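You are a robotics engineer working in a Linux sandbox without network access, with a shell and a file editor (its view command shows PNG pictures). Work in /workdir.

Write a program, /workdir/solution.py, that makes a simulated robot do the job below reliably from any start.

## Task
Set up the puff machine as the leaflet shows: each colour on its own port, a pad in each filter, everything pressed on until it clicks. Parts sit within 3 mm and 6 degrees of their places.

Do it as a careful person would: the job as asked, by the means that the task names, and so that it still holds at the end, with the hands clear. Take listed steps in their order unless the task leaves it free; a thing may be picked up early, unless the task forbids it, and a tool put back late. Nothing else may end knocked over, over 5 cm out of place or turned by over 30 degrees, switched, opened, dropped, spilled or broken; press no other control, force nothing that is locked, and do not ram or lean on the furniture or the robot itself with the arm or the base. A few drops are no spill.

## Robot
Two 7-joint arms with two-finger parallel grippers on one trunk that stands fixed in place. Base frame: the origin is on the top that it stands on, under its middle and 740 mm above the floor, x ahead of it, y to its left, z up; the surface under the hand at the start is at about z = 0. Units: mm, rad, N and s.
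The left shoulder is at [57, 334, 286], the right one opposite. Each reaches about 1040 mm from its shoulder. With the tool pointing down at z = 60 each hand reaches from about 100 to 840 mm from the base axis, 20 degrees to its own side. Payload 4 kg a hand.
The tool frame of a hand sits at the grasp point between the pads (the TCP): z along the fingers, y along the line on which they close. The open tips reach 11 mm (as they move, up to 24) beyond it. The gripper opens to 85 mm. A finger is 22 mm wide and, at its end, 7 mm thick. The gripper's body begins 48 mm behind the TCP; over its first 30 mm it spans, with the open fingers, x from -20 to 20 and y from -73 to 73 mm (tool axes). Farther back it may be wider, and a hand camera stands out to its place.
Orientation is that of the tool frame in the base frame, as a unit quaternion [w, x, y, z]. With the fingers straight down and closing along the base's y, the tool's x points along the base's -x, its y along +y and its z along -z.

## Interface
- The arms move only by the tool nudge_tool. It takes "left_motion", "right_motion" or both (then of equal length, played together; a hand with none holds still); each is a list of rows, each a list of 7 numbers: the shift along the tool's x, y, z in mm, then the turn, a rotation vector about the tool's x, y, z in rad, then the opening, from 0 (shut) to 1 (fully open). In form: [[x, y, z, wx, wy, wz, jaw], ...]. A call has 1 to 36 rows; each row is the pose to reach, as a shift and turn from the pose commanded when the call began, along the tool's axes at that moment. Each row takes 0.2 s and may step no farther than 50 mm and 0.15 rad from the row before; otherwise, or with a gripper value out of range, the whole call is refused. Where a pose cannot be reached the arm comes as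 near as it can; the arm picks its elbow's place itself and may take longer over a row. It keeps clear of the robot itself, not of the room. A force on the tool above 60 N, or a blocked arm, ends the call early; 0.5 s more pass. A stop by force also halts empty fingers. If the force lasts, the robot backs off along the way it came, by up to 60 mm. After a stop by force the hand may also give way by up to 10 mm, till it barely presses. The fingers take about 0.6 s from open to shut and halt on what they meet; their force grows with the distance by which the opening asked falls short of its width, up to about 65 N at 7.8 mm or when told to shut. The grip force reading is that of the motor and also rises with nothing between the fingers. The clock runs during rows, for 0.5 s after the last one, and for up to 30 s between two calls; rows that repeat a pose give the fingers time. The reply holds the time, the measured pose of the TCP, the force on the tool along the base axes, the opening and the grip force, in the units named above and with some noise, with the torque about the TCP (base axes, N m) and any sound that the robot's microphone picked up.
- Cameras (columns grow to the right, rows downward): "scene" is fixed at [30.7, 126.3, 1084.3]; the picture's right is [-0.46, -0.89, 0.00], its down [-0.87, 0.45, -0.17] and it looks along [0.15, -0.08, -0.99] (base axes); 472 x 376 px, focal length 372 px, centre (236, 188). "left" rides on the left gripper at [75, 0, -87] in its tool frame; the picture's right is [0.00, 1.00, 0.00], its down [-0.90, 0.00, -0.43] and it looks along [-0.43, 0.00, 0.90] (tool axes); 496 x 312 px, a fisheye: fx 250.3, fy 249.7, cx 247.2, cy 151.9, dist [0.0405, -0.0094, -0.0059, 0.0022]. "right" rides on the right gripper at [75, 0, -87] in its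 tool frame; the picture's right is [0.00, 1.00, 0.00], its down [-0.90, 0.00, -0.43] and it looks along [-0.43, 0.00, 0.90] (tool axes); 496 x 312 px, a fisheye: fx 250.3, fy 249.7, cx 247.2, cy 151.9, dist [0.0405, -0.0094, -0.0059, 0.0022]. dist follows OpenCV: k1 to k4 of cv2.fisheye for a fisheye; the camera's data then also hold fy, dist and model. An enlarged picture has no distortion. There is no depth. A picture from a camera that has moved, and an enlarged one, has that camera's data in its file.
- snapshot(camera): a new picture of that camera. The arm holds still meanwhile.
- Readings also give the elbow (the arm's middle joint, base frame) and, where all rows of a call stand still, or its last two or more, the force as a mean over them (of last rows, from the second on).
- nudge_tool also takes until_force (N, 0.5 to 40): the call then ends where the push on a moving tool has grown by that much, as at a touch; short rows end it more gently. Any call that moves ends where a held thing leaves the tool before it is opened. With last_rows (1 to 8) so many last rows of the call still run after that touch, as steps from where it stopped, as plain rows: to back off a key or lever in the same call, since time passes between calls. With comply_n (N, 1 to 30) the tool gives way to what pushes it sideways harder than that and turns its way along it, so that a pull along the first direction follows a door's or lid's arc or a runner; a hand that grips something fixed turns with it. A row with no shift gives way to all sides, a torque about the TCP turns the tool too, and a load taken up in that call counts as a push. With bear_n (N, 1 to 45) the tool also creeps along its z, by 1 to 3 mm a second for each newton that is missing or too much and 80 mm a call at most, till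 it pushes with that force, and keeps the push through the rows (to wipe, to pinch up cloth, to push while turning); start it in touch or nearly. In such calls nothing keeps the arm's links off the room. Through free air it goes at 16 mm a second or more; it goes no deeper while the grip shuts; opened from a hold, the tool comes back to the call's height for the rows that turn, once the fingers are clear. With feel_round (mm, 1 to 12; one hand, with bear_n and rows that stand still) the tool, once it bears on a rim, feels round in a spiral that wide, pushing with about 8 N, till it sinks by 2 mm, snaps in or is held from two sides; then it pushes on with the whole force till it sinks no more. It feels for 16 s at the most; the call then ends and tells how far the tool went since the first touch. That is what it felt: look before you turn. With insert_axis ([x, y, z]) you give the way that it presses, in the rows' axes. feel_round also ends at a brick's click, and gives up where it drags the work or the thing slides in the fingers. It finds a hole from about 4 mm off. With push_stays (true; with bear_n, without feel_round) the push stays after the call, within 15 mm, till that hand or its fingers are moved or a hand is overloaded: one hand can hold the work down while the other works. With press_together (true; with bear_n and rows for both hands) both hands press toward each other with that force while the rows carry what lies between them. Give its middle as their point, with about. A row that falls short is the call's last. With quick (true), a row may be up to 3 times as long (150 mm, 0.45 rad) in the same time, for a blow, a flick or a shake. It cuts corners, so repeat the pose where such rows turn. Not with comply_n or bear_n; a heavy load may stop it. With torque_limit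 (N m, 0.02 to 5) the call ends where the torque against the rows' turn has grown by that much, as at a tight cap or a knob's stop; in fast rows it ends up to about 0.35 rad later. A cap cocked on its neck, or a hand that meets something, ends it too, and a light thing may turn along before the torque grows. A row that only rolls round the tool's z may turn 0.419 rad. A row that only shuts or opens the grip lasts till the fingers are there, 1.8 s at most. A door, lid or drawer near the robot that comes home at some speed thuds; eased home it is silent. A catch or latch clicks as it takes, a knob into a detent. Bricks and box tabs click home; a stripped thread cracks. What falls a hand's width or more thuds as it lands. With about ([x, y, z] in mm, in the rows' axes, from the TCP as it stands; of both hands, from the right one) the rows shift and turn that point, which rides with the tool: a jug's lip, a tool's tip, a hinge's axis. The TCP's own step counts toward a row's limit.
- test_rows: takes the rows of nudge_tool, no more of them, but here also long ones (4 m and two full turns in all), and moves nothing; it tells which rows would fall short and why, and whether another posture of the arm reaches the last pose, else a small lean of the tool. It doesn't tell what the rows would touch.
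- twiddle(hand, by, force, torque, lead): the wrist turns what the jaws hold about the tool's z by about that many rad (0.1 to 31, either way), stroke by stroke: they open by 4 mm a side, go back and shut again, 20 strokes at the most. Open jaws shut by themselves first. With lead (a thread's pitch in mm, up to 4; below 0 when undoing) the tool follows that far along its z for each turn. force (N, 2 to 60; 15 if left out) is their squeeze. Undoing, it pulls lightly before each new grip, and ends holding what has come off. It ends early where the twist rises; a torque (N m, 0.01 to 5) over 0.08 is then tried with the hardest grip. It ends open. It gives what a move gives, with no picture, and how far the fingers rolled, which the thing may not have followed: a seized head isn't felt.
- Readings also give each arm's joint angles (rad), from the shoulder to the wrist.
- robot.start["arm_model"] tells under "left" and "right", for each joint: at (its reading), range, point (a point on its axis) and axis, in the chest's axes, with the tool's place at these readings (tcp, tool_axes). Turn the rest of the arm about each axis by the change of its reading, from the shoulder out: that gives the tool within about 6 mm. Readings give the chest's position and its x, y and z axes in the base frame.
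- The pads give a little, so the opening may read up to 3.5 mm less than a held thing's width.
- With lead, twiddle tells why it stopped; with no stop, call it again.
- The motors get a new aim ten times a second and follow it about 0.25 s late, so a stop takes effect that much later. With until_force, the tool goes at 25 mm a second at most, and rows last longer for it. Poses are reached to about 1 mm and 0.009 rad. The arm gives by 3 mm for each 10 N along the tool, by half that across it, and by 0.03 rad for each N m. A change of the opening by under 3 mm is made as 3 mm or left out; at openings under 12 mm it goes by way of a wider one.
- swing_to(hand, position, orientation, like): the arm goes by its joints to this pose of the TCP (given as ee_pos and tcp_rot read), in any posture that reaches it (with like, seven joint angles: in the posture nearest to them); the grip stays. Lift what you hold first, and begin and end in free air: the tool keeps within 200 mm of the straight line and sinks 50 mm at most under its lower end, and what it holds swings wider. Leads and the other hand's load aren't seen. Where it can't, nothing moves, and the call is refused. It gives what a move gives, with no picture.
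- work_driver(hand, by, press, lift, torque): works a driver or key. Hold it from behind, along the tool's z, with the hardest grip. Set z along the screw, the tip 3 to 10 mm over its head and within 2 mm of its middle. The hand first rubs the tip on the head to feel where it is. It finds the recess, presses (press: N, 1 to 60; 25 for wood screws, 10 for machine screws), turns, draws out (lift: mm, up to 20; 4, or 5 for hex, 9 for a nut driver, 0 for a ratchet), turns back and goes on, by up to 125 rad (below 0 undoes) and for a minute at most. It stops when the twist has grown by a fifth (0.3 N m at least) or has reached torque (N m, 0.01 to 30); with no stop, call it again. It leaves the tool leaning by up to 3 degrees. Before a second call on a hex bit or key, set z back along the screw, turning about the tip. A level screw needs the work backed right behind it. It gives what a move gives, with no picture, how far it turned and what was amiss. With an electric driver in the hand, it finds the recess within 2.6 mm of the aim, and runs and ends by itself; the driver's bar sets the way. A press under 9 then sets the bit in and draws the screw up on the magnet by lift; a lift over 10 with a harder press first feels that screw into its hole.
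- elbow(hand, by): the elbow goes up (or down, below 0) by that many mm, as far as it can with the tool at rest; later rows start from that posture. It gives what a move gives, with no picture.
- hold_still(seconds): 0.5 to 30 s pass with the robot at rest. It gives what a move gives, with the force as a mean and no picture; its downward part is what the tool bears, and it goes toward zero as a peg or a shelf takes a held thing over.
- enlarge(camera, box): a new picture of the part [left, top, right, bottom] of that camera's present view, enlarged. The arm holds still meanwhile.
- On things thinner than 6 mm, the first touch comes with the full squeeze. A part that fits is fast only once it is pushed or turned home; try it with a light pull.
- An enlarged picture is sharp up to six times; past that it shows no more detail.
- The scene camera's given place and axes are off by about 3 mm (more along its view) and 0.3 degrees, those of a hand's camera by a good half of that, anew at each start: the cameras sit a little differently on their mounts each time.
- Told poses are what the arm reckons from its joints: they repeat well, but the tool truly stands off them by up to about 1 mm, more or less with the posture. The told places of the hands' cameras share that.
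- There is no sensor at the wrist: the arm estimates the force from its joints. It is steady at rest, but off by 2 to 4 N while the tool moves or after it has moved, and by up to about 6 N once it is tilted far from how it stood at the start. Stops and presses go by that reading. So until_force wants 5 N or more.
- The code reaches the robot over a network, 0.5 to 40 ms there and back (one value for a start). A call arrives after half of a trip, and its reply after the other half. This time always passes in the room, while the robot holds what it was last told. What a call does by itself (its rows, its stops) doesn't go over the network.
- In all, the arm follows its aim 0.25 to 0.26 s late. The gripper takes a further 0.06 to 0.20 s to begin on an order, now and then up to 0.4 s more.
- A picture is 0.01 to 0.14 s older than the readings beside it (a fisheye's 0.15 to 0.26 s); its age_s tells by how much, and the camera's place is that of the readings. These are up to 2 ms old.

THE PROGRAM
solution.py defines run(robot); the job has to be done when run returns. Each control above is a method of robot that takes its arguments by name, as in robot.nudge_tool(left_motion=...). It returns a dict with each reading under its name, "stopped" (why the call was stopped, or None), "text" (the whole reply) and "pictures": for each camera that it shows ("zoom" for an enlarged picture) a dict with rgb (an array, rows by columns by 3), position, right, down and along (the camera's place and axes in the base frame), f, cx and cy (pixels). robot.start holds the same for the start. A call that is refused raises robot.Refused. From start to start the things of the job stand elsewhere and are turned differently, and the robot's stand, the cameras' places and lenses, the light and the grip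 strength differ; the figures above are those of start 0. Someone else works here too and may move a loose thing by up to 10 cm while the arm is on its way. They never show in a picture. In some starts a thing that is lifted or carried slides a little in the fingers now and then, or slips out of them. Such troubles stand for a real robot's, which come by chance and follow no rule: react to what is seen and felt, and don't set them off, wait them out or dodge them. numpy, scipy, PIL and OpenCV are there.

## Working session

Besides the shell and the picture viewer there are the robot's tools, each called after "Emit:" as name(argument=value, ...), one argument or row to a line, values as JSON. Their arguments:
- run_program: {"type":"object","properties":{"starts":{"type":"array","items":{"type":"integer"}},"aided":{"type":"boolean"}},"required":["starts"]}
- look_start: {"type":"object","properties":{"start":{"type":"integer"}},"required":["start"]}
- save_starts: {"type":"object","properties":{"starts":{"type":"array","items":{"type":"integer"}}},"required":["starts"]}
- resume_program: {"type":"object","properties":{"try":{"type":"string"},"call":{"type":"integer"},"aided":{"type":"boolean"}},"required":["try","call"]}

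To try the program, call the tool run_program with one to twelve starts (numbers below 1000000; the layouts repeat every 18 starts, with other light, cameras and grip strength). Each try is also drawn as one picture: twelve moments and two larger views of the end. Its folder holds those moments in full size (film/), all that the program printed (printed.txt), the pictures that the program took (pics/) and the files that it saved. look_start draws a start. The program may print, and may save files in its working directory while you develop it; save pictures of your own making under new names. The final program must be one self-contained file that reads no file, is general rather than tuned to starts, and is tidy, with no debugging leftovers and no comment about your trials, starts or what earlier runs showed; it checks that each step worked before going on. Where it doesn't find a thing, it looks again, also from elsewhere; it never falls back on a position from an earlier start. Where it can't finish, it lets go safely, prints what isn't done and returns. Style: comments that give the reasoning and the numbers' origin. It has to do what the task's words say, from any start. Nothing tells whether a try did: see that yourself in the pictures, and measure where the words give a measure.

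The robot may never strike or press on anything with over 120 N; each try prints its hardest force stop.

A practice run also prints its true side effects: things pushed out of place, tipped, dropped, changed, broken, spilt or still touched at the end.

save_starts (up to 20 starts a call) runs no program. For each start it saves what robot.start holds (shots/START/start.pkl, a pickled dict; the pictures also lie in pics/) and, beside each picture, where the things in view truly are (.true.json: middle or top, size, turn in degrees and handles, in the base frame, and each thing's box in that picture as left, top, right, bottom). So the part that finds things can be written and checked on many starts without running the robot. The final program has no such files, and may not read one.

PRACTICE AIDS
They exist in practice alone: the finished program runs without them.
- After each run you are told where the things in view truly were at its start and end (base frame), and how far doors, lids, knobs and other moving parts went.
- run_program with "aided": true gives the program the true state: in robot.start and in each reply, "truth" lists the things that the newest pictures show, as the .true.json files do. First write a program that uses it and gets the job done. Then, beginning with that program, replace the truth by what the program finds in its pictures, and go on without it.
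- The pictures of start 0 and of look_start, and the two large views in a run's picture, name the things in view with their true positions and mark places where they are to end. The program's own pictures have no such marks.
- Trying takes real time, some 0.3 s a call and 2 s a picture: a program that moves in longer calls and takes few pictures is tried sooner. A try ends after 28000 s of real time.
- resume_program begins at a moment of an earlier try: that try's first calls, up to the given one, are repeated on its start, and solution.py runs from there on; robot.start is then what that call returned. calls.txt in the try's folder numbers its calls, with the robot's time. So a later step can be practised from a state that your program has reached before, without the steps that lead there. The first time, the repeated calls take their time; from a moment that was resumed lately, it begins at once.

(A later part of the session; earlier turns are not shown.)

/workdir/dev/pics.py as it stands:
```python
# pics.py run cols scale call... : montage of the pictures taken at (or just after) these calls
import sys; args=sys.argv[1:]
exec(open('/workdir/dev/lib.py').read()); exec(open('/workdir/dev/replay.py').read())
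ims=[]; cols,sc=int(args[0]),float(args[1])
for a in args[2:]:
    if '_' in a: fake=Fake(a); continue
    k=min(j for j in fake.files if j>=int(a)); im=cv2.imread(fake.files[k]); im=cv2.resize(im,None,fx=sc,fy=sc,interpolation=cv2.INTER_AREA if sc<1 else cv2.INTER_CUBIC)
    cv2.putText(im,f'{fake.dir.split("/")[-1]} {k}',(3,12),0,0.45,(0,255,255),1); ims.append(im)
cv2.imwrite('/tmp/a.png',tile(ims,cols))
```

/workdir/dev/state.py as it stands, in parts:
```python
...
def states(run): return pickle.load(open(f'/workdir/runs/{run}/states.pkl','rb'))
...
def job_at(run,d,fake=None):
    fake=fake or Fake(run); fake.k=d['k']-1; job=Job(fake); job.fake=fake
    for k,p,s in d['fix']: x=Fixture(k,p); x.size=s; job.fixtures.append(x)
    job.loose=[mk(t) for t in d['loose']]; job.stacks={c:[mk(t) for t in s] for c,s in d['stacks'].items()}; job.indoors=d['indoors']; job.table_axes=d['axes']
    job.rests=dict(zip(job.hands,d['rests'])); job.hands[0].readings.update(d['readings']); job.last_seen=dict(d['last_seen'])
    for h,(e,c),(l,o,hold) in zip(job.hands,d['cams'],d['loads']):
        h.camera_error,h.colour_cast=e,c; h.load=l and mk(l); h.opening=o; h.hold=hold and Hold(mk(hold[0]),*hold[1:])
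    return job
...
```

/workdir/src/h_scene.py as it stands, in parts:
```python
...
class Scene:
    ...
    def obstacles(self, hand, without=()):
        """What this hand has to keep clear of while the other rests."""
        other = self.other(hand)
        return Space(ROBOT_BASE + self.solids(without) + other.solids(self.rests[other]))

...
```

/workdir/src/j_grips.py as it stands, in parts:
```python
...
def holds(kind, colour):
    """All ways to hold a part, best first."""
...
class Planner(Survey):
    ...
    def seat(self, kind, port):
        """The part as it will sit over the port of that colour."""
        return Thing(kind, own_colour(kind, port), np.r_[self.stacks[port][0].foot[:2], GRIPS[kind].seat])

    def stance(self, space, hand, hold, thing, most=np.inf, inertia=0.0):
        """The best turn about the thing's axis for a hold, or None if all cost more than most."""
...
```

```bash
cd /workdir; cat > /tmp/t.py <<'E'
exec(open('/workdir/dev/state.py').read())
run='018_start2'
S=states(run)
d=[d for d in S if d['name']=='attempt' and d['k']>=323][0]
job=job_at(run,d)
for f in job.fixtures: print(f.kind,f.place,f.size)
for t in job.loose: print(t,t.middle,t.axis)
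k=job.indoors@job.table_axes; print(k.min(0),k.max(0))
for th in [t for t in job.loose if t.kind=='seal']:
  print('==',th)
  for hold in holds(th.kind,th.colour):
    p=hold.part
    out=[]
    for hand in job.hands:
        sp=job.obstacles(hand,[th])
        s=job.stance(sp,hand,hold,th)
        l=job.stance(job.obstacles(hand,[th]+job.stacks[th.colour]),hand,hold,job.seat('seal',th.colour))
        out.append((s and round(s.cost,1),l and round(l.cost,1)))
    print(p.axis,p.foot,hold.fitting,round(hold.cost,1),out)
E
python /tmp/t.py; python dev/pics.py 2 1 018_start2 323 371
```

```text
machine [546.09  34.32   0.  ] [116.38  45.    42.  ]
leaflet [ 619.   -183.5     2.96] [105.  26.  24.]
block [248.   -91.     0.44] [105.  26.  24.]
block [862.    11.5    3.04] [105.  26.  24.]
red e-cigarette [ 208.04 -110.79   56.  ] [0. 0. 1.]
flow tube [ 167.35 -128.87   58.  ] [ 0.   -0.01  1.  ]
green e-cigarette [907.27   7.28  56.  ] [ 0. -0.  1.]
green seal [596.22 -23.06   9.42] [-0.99  0.13  0.  ]
red seal [705.89  54.99   9.42] [-0.68  0.73 -0.  ]
[-159.97 -384.93] [1177.49  411.93]
== green seal
[ 0.  0. -1.] [ 0.    0.   34.74] True 0.8 [(None, np.float64(0.0)), (None, np.float64(0.1))]
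[-0.26  0.   -0.97] [11.13  0.   35.07] True 1.3 [(None, np.float64(0.1)), (None, np.float64(0.1))]
[ 0.26  0.   -0.97] [-11.13   0.    35.07] True 1.3 [(None, np.float64(0.1)), (None, np.float64(0.1))]
[-0.5   0.   -0.87] [15.26  0.   33.88] True 1.5 [(None, np.float64(0.2)), (None, np.float64(0.2))]
[ 0.5   0.   -0.87] [-15.26   0.    33.88] True 1.5 [(None, np.float64(0.2)), (None, np.float64(0.2))]
[-0.26  0.   -0.97] [ 1.06  0.   37.77] True 1.6 [(None, np.float64(0.1)), (None, np.float64(0.1))]
[ 0.26  0.   -0.97] [-1.06  0.   37.77] True 1.6 [(None, np.float64(0.1)), (None, np.float64(0.1))]
[-0.71  0.   -0.71] [18.44  0.   31.57] True 1.8 [(None, np.float64(0.5)), (None, np.float64(0.5))]
[ 0.71  0.   -0.71] [-18.44   0.    31.57] True 1.8 [(None, np.float64(0.5)), (None, np.float64(0.5))]
[-0. -0.  1.] [0.   0.   1.44] False 1.8 [(None, None), (None, None)]
[-0.87  0.   -0.5 ] [20.42  0.   28.73] True 2.3 [(None, np.float64(0.9)), (None, np.float64(0.9))]
[ 0.87  0.   -0.5 ] [-20.42   0.    28.73] True 2.3 [(None, np.float64(0.9)), (None, np.float64(0.9))]
[-0.5   0.   -0.87] [ 6.75  0.   38.79] True 2.3 [(None, np.float64(0.2)), (None, np.float64(0.2))]
[ 0.5   0.   -0.87] [-6.75  0.   38.79] True 2.3 [(None, np.float64(0.2)), (None, np.float64(0.2))]
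[ 0.26 -0.    0.97] [2.51 0.   2.91] False 2.4 [(None, None), (None, None)]
[-0.26 -0.    0.97] [-2.51  0.    2.91] False 2.4 [(None, None), (None, None)]
[ 0.5  -0.    0.87] [-1.39  0.    5.04] False 2.6 [(None, None), (None, None)]
[-0.5  -0.    0.87] [1.39 0.   5.04] False 2.6 [(None, None), (None, None)]
[ 0.26 -0.    0.97] [-7.56  0.    5.6 ] False 2.7 [(None, None), (None, None)]
[-0.26 -0.    0.97] [7.56 0.   5.6 ] False 2.7 [(None, None), (None, None)]
[-0.97  0.   -0.26] [21.64  0.   24.55] True 2.8 [(None, np.float64(1.4)), (None, np.float64(3.6))]
[ 0.97  0.   -0.26] [-21.64   0.    24.55] True 2.8 [(None, np.float64(1.4)), (None, np.float64(2.2))]
[-0.97  0.   -0.26] [21.6   0.   24.69] True 2.8 [(None, np.float64(1.4)), (None, np.float64(3.6))]
[ 0.97  0.   -0.26] [-21.6    0.    24.69] True 2.8 [(None, np.float64(1.4)), (None, np.float64(2.2))]
[ 0.71 -0.    0.71] [-5.11  0.    8.02] False 2.9 [(None, None), (None, None)]
[-0.71 -0.    0.71] [5.11 0.   8.02] False 2.9 [(None, None), (None, None)]
[0. 1. 0.] [  0.  -12.5  16.1] False 3 [(None, None), (None, None)]
[-0. -1. -0.] [ 0.  12.5 16.1] False 3 [(None, None), (None, None)]
[-0.87  0.   -0.5 ] [18.52  0.   32.02] True 3.1 [(None, np.float64(0.9)), (None, np.float64(0.9))]
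[ 0.87  0.   -0.5 ] [-18.52   0.    32.02] True 3.1 [(None, np.float64(0.9)), (None, np.float64(0.9))]
[-0.71  0.   -0.71] [13.08  0.   36.93] True 3.2 [(None, np.float64(0.5)), (None, np.float64(0.5))]
[ 0.71  0.   -0.71] [-13.08   0.    36.93] True 3.2 [(None, np.float64(0.5)), (None, np.float64(0.5))]
[ 0.87 -0.    0.5 ] [-8.42  0.   12.08] False 3.3 [(None, None), (None, None)]
[-0.87 -0.    0.5 ] [ 8.42  0.   12.08] False 3.3 [(None, None), (None, None)]
[-1.  0. -0.] [21.3   0.   10.44] True 3.4 [(None, np.float64(2.6)), (None, None)]
[-1.  0. -0.] [21.3   0.   16.24] True 3.4 [(None, np.float64(2.9)), (None, None)]
[ 1.  0. -0.] [-21.3    0.    10.44] True 3.4 [(None, np.float64(2.2)), (None, None)]
[ 1.  0. -0.] [-21.3    0.    16.24] True 3.4 [(None, np.float64(2.5)), (None, None)]
[ 0.5  -0.    0.87] [-9.9   0.    9.95] False 3.5 [(None, None), (None, None)]
[-0.5  -0.    0.87] [9.9  0.   9.95] False 3.5 [(None, None), (None, None)]
[ 0.97 -0.    0.26] [-10.53   0.    15.93] False 3.9 [(None, None), (None, None)]
[-0.97 -0.    0.26] [10.53  0.   15.93] False 3.9 [(None, None), (None, None)]
[ 0.97 -0.    0.26] [-10.57   0.    16.07] False 3.9 [(None, None), (None, None)]
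[-0.97 -0.    0.26] [10.57  0.   16.07] False 3.9 [(None, None), (None, None)]
[ 0.87 -0.    0.5 ] [-10.32   0.    15.37] False 4.4 [(None, None), (None, None)]
[-0.87 -0.    0.5 ] [10.32  0.   15.37] False 4.4 [(None, None), (None, None)]
[ 1. -0.  0.] [-12.     0.    10.44] False 4.5 [(None, np.float64(2.2)), (None, None)]
[ 1. -0.  0.] [-12.     0.    16.24] False 4.5 [(None, np.float64(2.5)), (None, None)]
[-1. -0.  0.] [12.    0.   10.44] False 4.5 [(None, None), (None, None)]
[-1. -0.  0.] [12.    0.   16.24] False 4.5 [(None, None), (None, None)]
[ 0.71 -0.    0.71] [-10.47   0.    13.38] False 4.7 [(None, None), (None, None)]
[-0.71 -0.    0.71] [10.47  0.   13.38] False 4.7 [(None, None), (None, None)]
== red seal
[ 0.  0. -1.] [ 0.    0.   34.74] True 0.8 [(None, np.float64(0.0)), (None, np.float64(0.0))]
[-0.26  0.   -0.97] [11.13  0.   35.07] True 1.3 [(None, np.float64(0.1)), (None, np.float64(0.1))]
[ 0.26  0.   -0.97] [-11.13   0.    35.07] True 1.3 [(None, np.float64(0.1)), (None, np.float64(0.1))]
[-0.5   0.   -0.87] [15.26  0.   33.88] True 1.5 [(None, np.float64(0.2)), (None, np.float64(0.2))]
[ 0.5   0.   -0.87] [-15.26   0.    33.88] True 1.5 [(None, np.float64(0.2)), (None, np.float64(0.2))]
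[-0.26  0.   -0.97] [ 1.06  0.   37.77] True 1.6 [(None, np.float64(0.1)), (None, np.float64(0.1))]
[ 0.26  0.   -0.97] [-1.06  0.   37.77] True 1.6 [(None, np.float64(0.1)), (None, np.float64(0.1))]
[-0.71  0.   -0.71] [18.44  0.   31.57] True 1.8 [(None, np.float64(0.5)), (None, np.float64(0.5))]
[ 0.71  0.   -0.71] [-18.44   0.    31.57] True 1.8 [(None, np.float64(0.5)), (None, np.float64(0.5))]
[-0. -0.  1.] [0.   0.   1.44] False 1.8 [(None, None), (None, None)]
[-0.87  0.   -0.5 ] [20.42  0.   28.73] True 2.3 [(None, np.float64(0.9)), (None, np.float64(0.9))]
[ 0.87  0.   -0.5 ] [-20.42   0.    28.73] True 2.3 [(None, np.float64(0.9)), (None, np.float64(0.9))]
[-0.5   0.   -0.87] [ 6.75  0.   38.79] True 2.3 [(None, np.float64(0.2)), (None, np.float64(0.2))]
[ 0.5   0.   -0.87] [-6.75  0.   38.79] True 2.3 [(None, np.float64(0.2)), (None, np.float64(0.2))]
[ 0.26 -0.    0.97] [2.51 0.   2.91] False 2.4 [(None, None), (None, None)]
[-0.26 -0.    0.97] [-2.51  0.    2.91] False 2.4 [(None, None), (None, None)]
[ 0.5  -0.    0.87] [-1.39  0.    5.04] False 2.6 [(None, None), (None, None)]
[-0.5  -0.    0.87] [1.39 0.   5.04] False 2.6 [(None, None), (None, None)]
[ 0.26 -0.    0.97] [-7.56  0.    5.6 ] False 2.7 [(None, None), (None, None)]
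[-0.26 -0.    0.97] [7.56 0.   5.6 ] False 2.7 [(None, None), (None, None)]
[-0.97  0.   -0.26] [21.64  0.   24.55] True 2.8 [(None, np.float64(1.4)), (None, np.float64(3.1))]
[ 0.97  0.   -0.26] [-21.64   0.    24.55] True 2.8 [(None, np.float64(1.4)), (None, np.float64(1.5))]
[-0.97  0.   -0.26] [21.6   0.   24.69] True 2.8 [(None, np.float64(1.4)), (None, np.float64(3.0))]
[ 0.97  0.   -0.26] [-21.6    0.    24.69] True 2.8 [(None, np.float64(1.4)), (None, np.float64(1.5))]
[ 0.71 -0.    0.71] [-5.11  0.    8.02] False 2.9 [(None, None), (None, None)]
[-0.71 -0.    0.71] [5.11 0.   8.02] False 2.9 [(None, None), (None, None)]
[0. 1. 0.] [  0.  -12.5  16.1] False 3 [(None, None), (None, None)]
[-0. -1. -0.] [ 0.  12.5 16.1] False 3 [(None, None), (None, None)]
[-0.87  0.   -0.5 ] [18.52  0.   32.02] True 3.1 [(None, np.float64(0.9)), (None, np.float64(0.9))]
[ 0.87  0.   -0.5 ] [-18.52   0.    32.02] True 3.1 [(None, np.float64(0.9)), (None, np.float64(0.9))]
[-0.71  0.   -0.71] [13.08  0.   36.93] True 3.2 [(None, np.float64(0.5)), (None, np.float64(0.5))]
[ 0.71  0.   -0.71] [-13.08   0.    36.93] True 3.2 [(None, np.float64(0.5)), (None, np.float64(0.5))]
[ 0.87 -0.    0.5 ] [-8.42  0.   12.08] False 3.3 [(None, None), (None, None)]
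[-0.87 -0.    0.5 ] [ 8.42  0.   12.08] False 3.3 [(None, None), (None, None)]
[-1.  0. -0.] [21.3   0.   10.44] True 3.4 [(None, np.float64(2.6)), (None, np.float64(6.8))]
[-1.  0. -0.] [21.3   0.   16.24] True 3.4 [(None, np.float64(2.7)), (None, np.float64(6.2))]
[ 1.  0. -0.] [-21.3    0.    10.44] True 3.4 [(None, np.float64(2.5)), (None, np.float64(2.9))]
[ 1.  0. -0.] [-21.3    0.    16.24] True 3.4 [(None, np.float64(2.6)), (None, np.float64(2.9))]
[ 0.5  -0.    0.87] [-9.9   0.    9.95] False 3.5 [(None, None), (None, None)]
[-0.5  -0.    0.87] [9.9  0.   9.95] False 3.5 [(None, None), (None, None)]
[ 0.97 -0.    0.26] [-10.53   0.    15.93] False 3.9 [(None, None), (None, None)]
[-0.97 -0.    0.26] [10.53  0.   15.93] False 3.9 [(None, None), (None, None)]
[ 0.97 -0.    0.26] [-10.57   0.    16.07] False 3.9 [(None, None), (None, None)]
[-0.97 -0.    0.26] [10.57  0.   16.07] False 3.9 [(None, None), (None, None)]
[ 0.87 -0.    0.5 ] [-10.32   0.    15.37] False 4.4 [(None, None), (None, None)]
[-0.87 -0.    0.5 ] [10.32  0.   15.37] False 4.4 [(None, None), (None, None)]
[ 1. -0.  0.] [-12.     0.    10.44] False 4.5 [(None, np.float64(2.8)), (None, np.float64(6.5))]
[ 1. -0.  0.] [-12.     0.    16.24] False 4.5 [(None, np.float64(3.1)), (None, np.float64(6.0))]
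[-1. -0.  0.] [12.    0.   10.44] False 4.5 [(None, None), (None, None)]
[-1. -0.  0.] [12.    0.   16.24] False 4.5 [(None, None), (None, None)]
[ 0.71 -0.    0.71] [-10.47   0.    13.38] False 4.7 [(None, None), (None, None)]
[-0.71 -0.    0.71] [10.47  0.   13.38] False 4.7 [(None, None), (None, None)]
```

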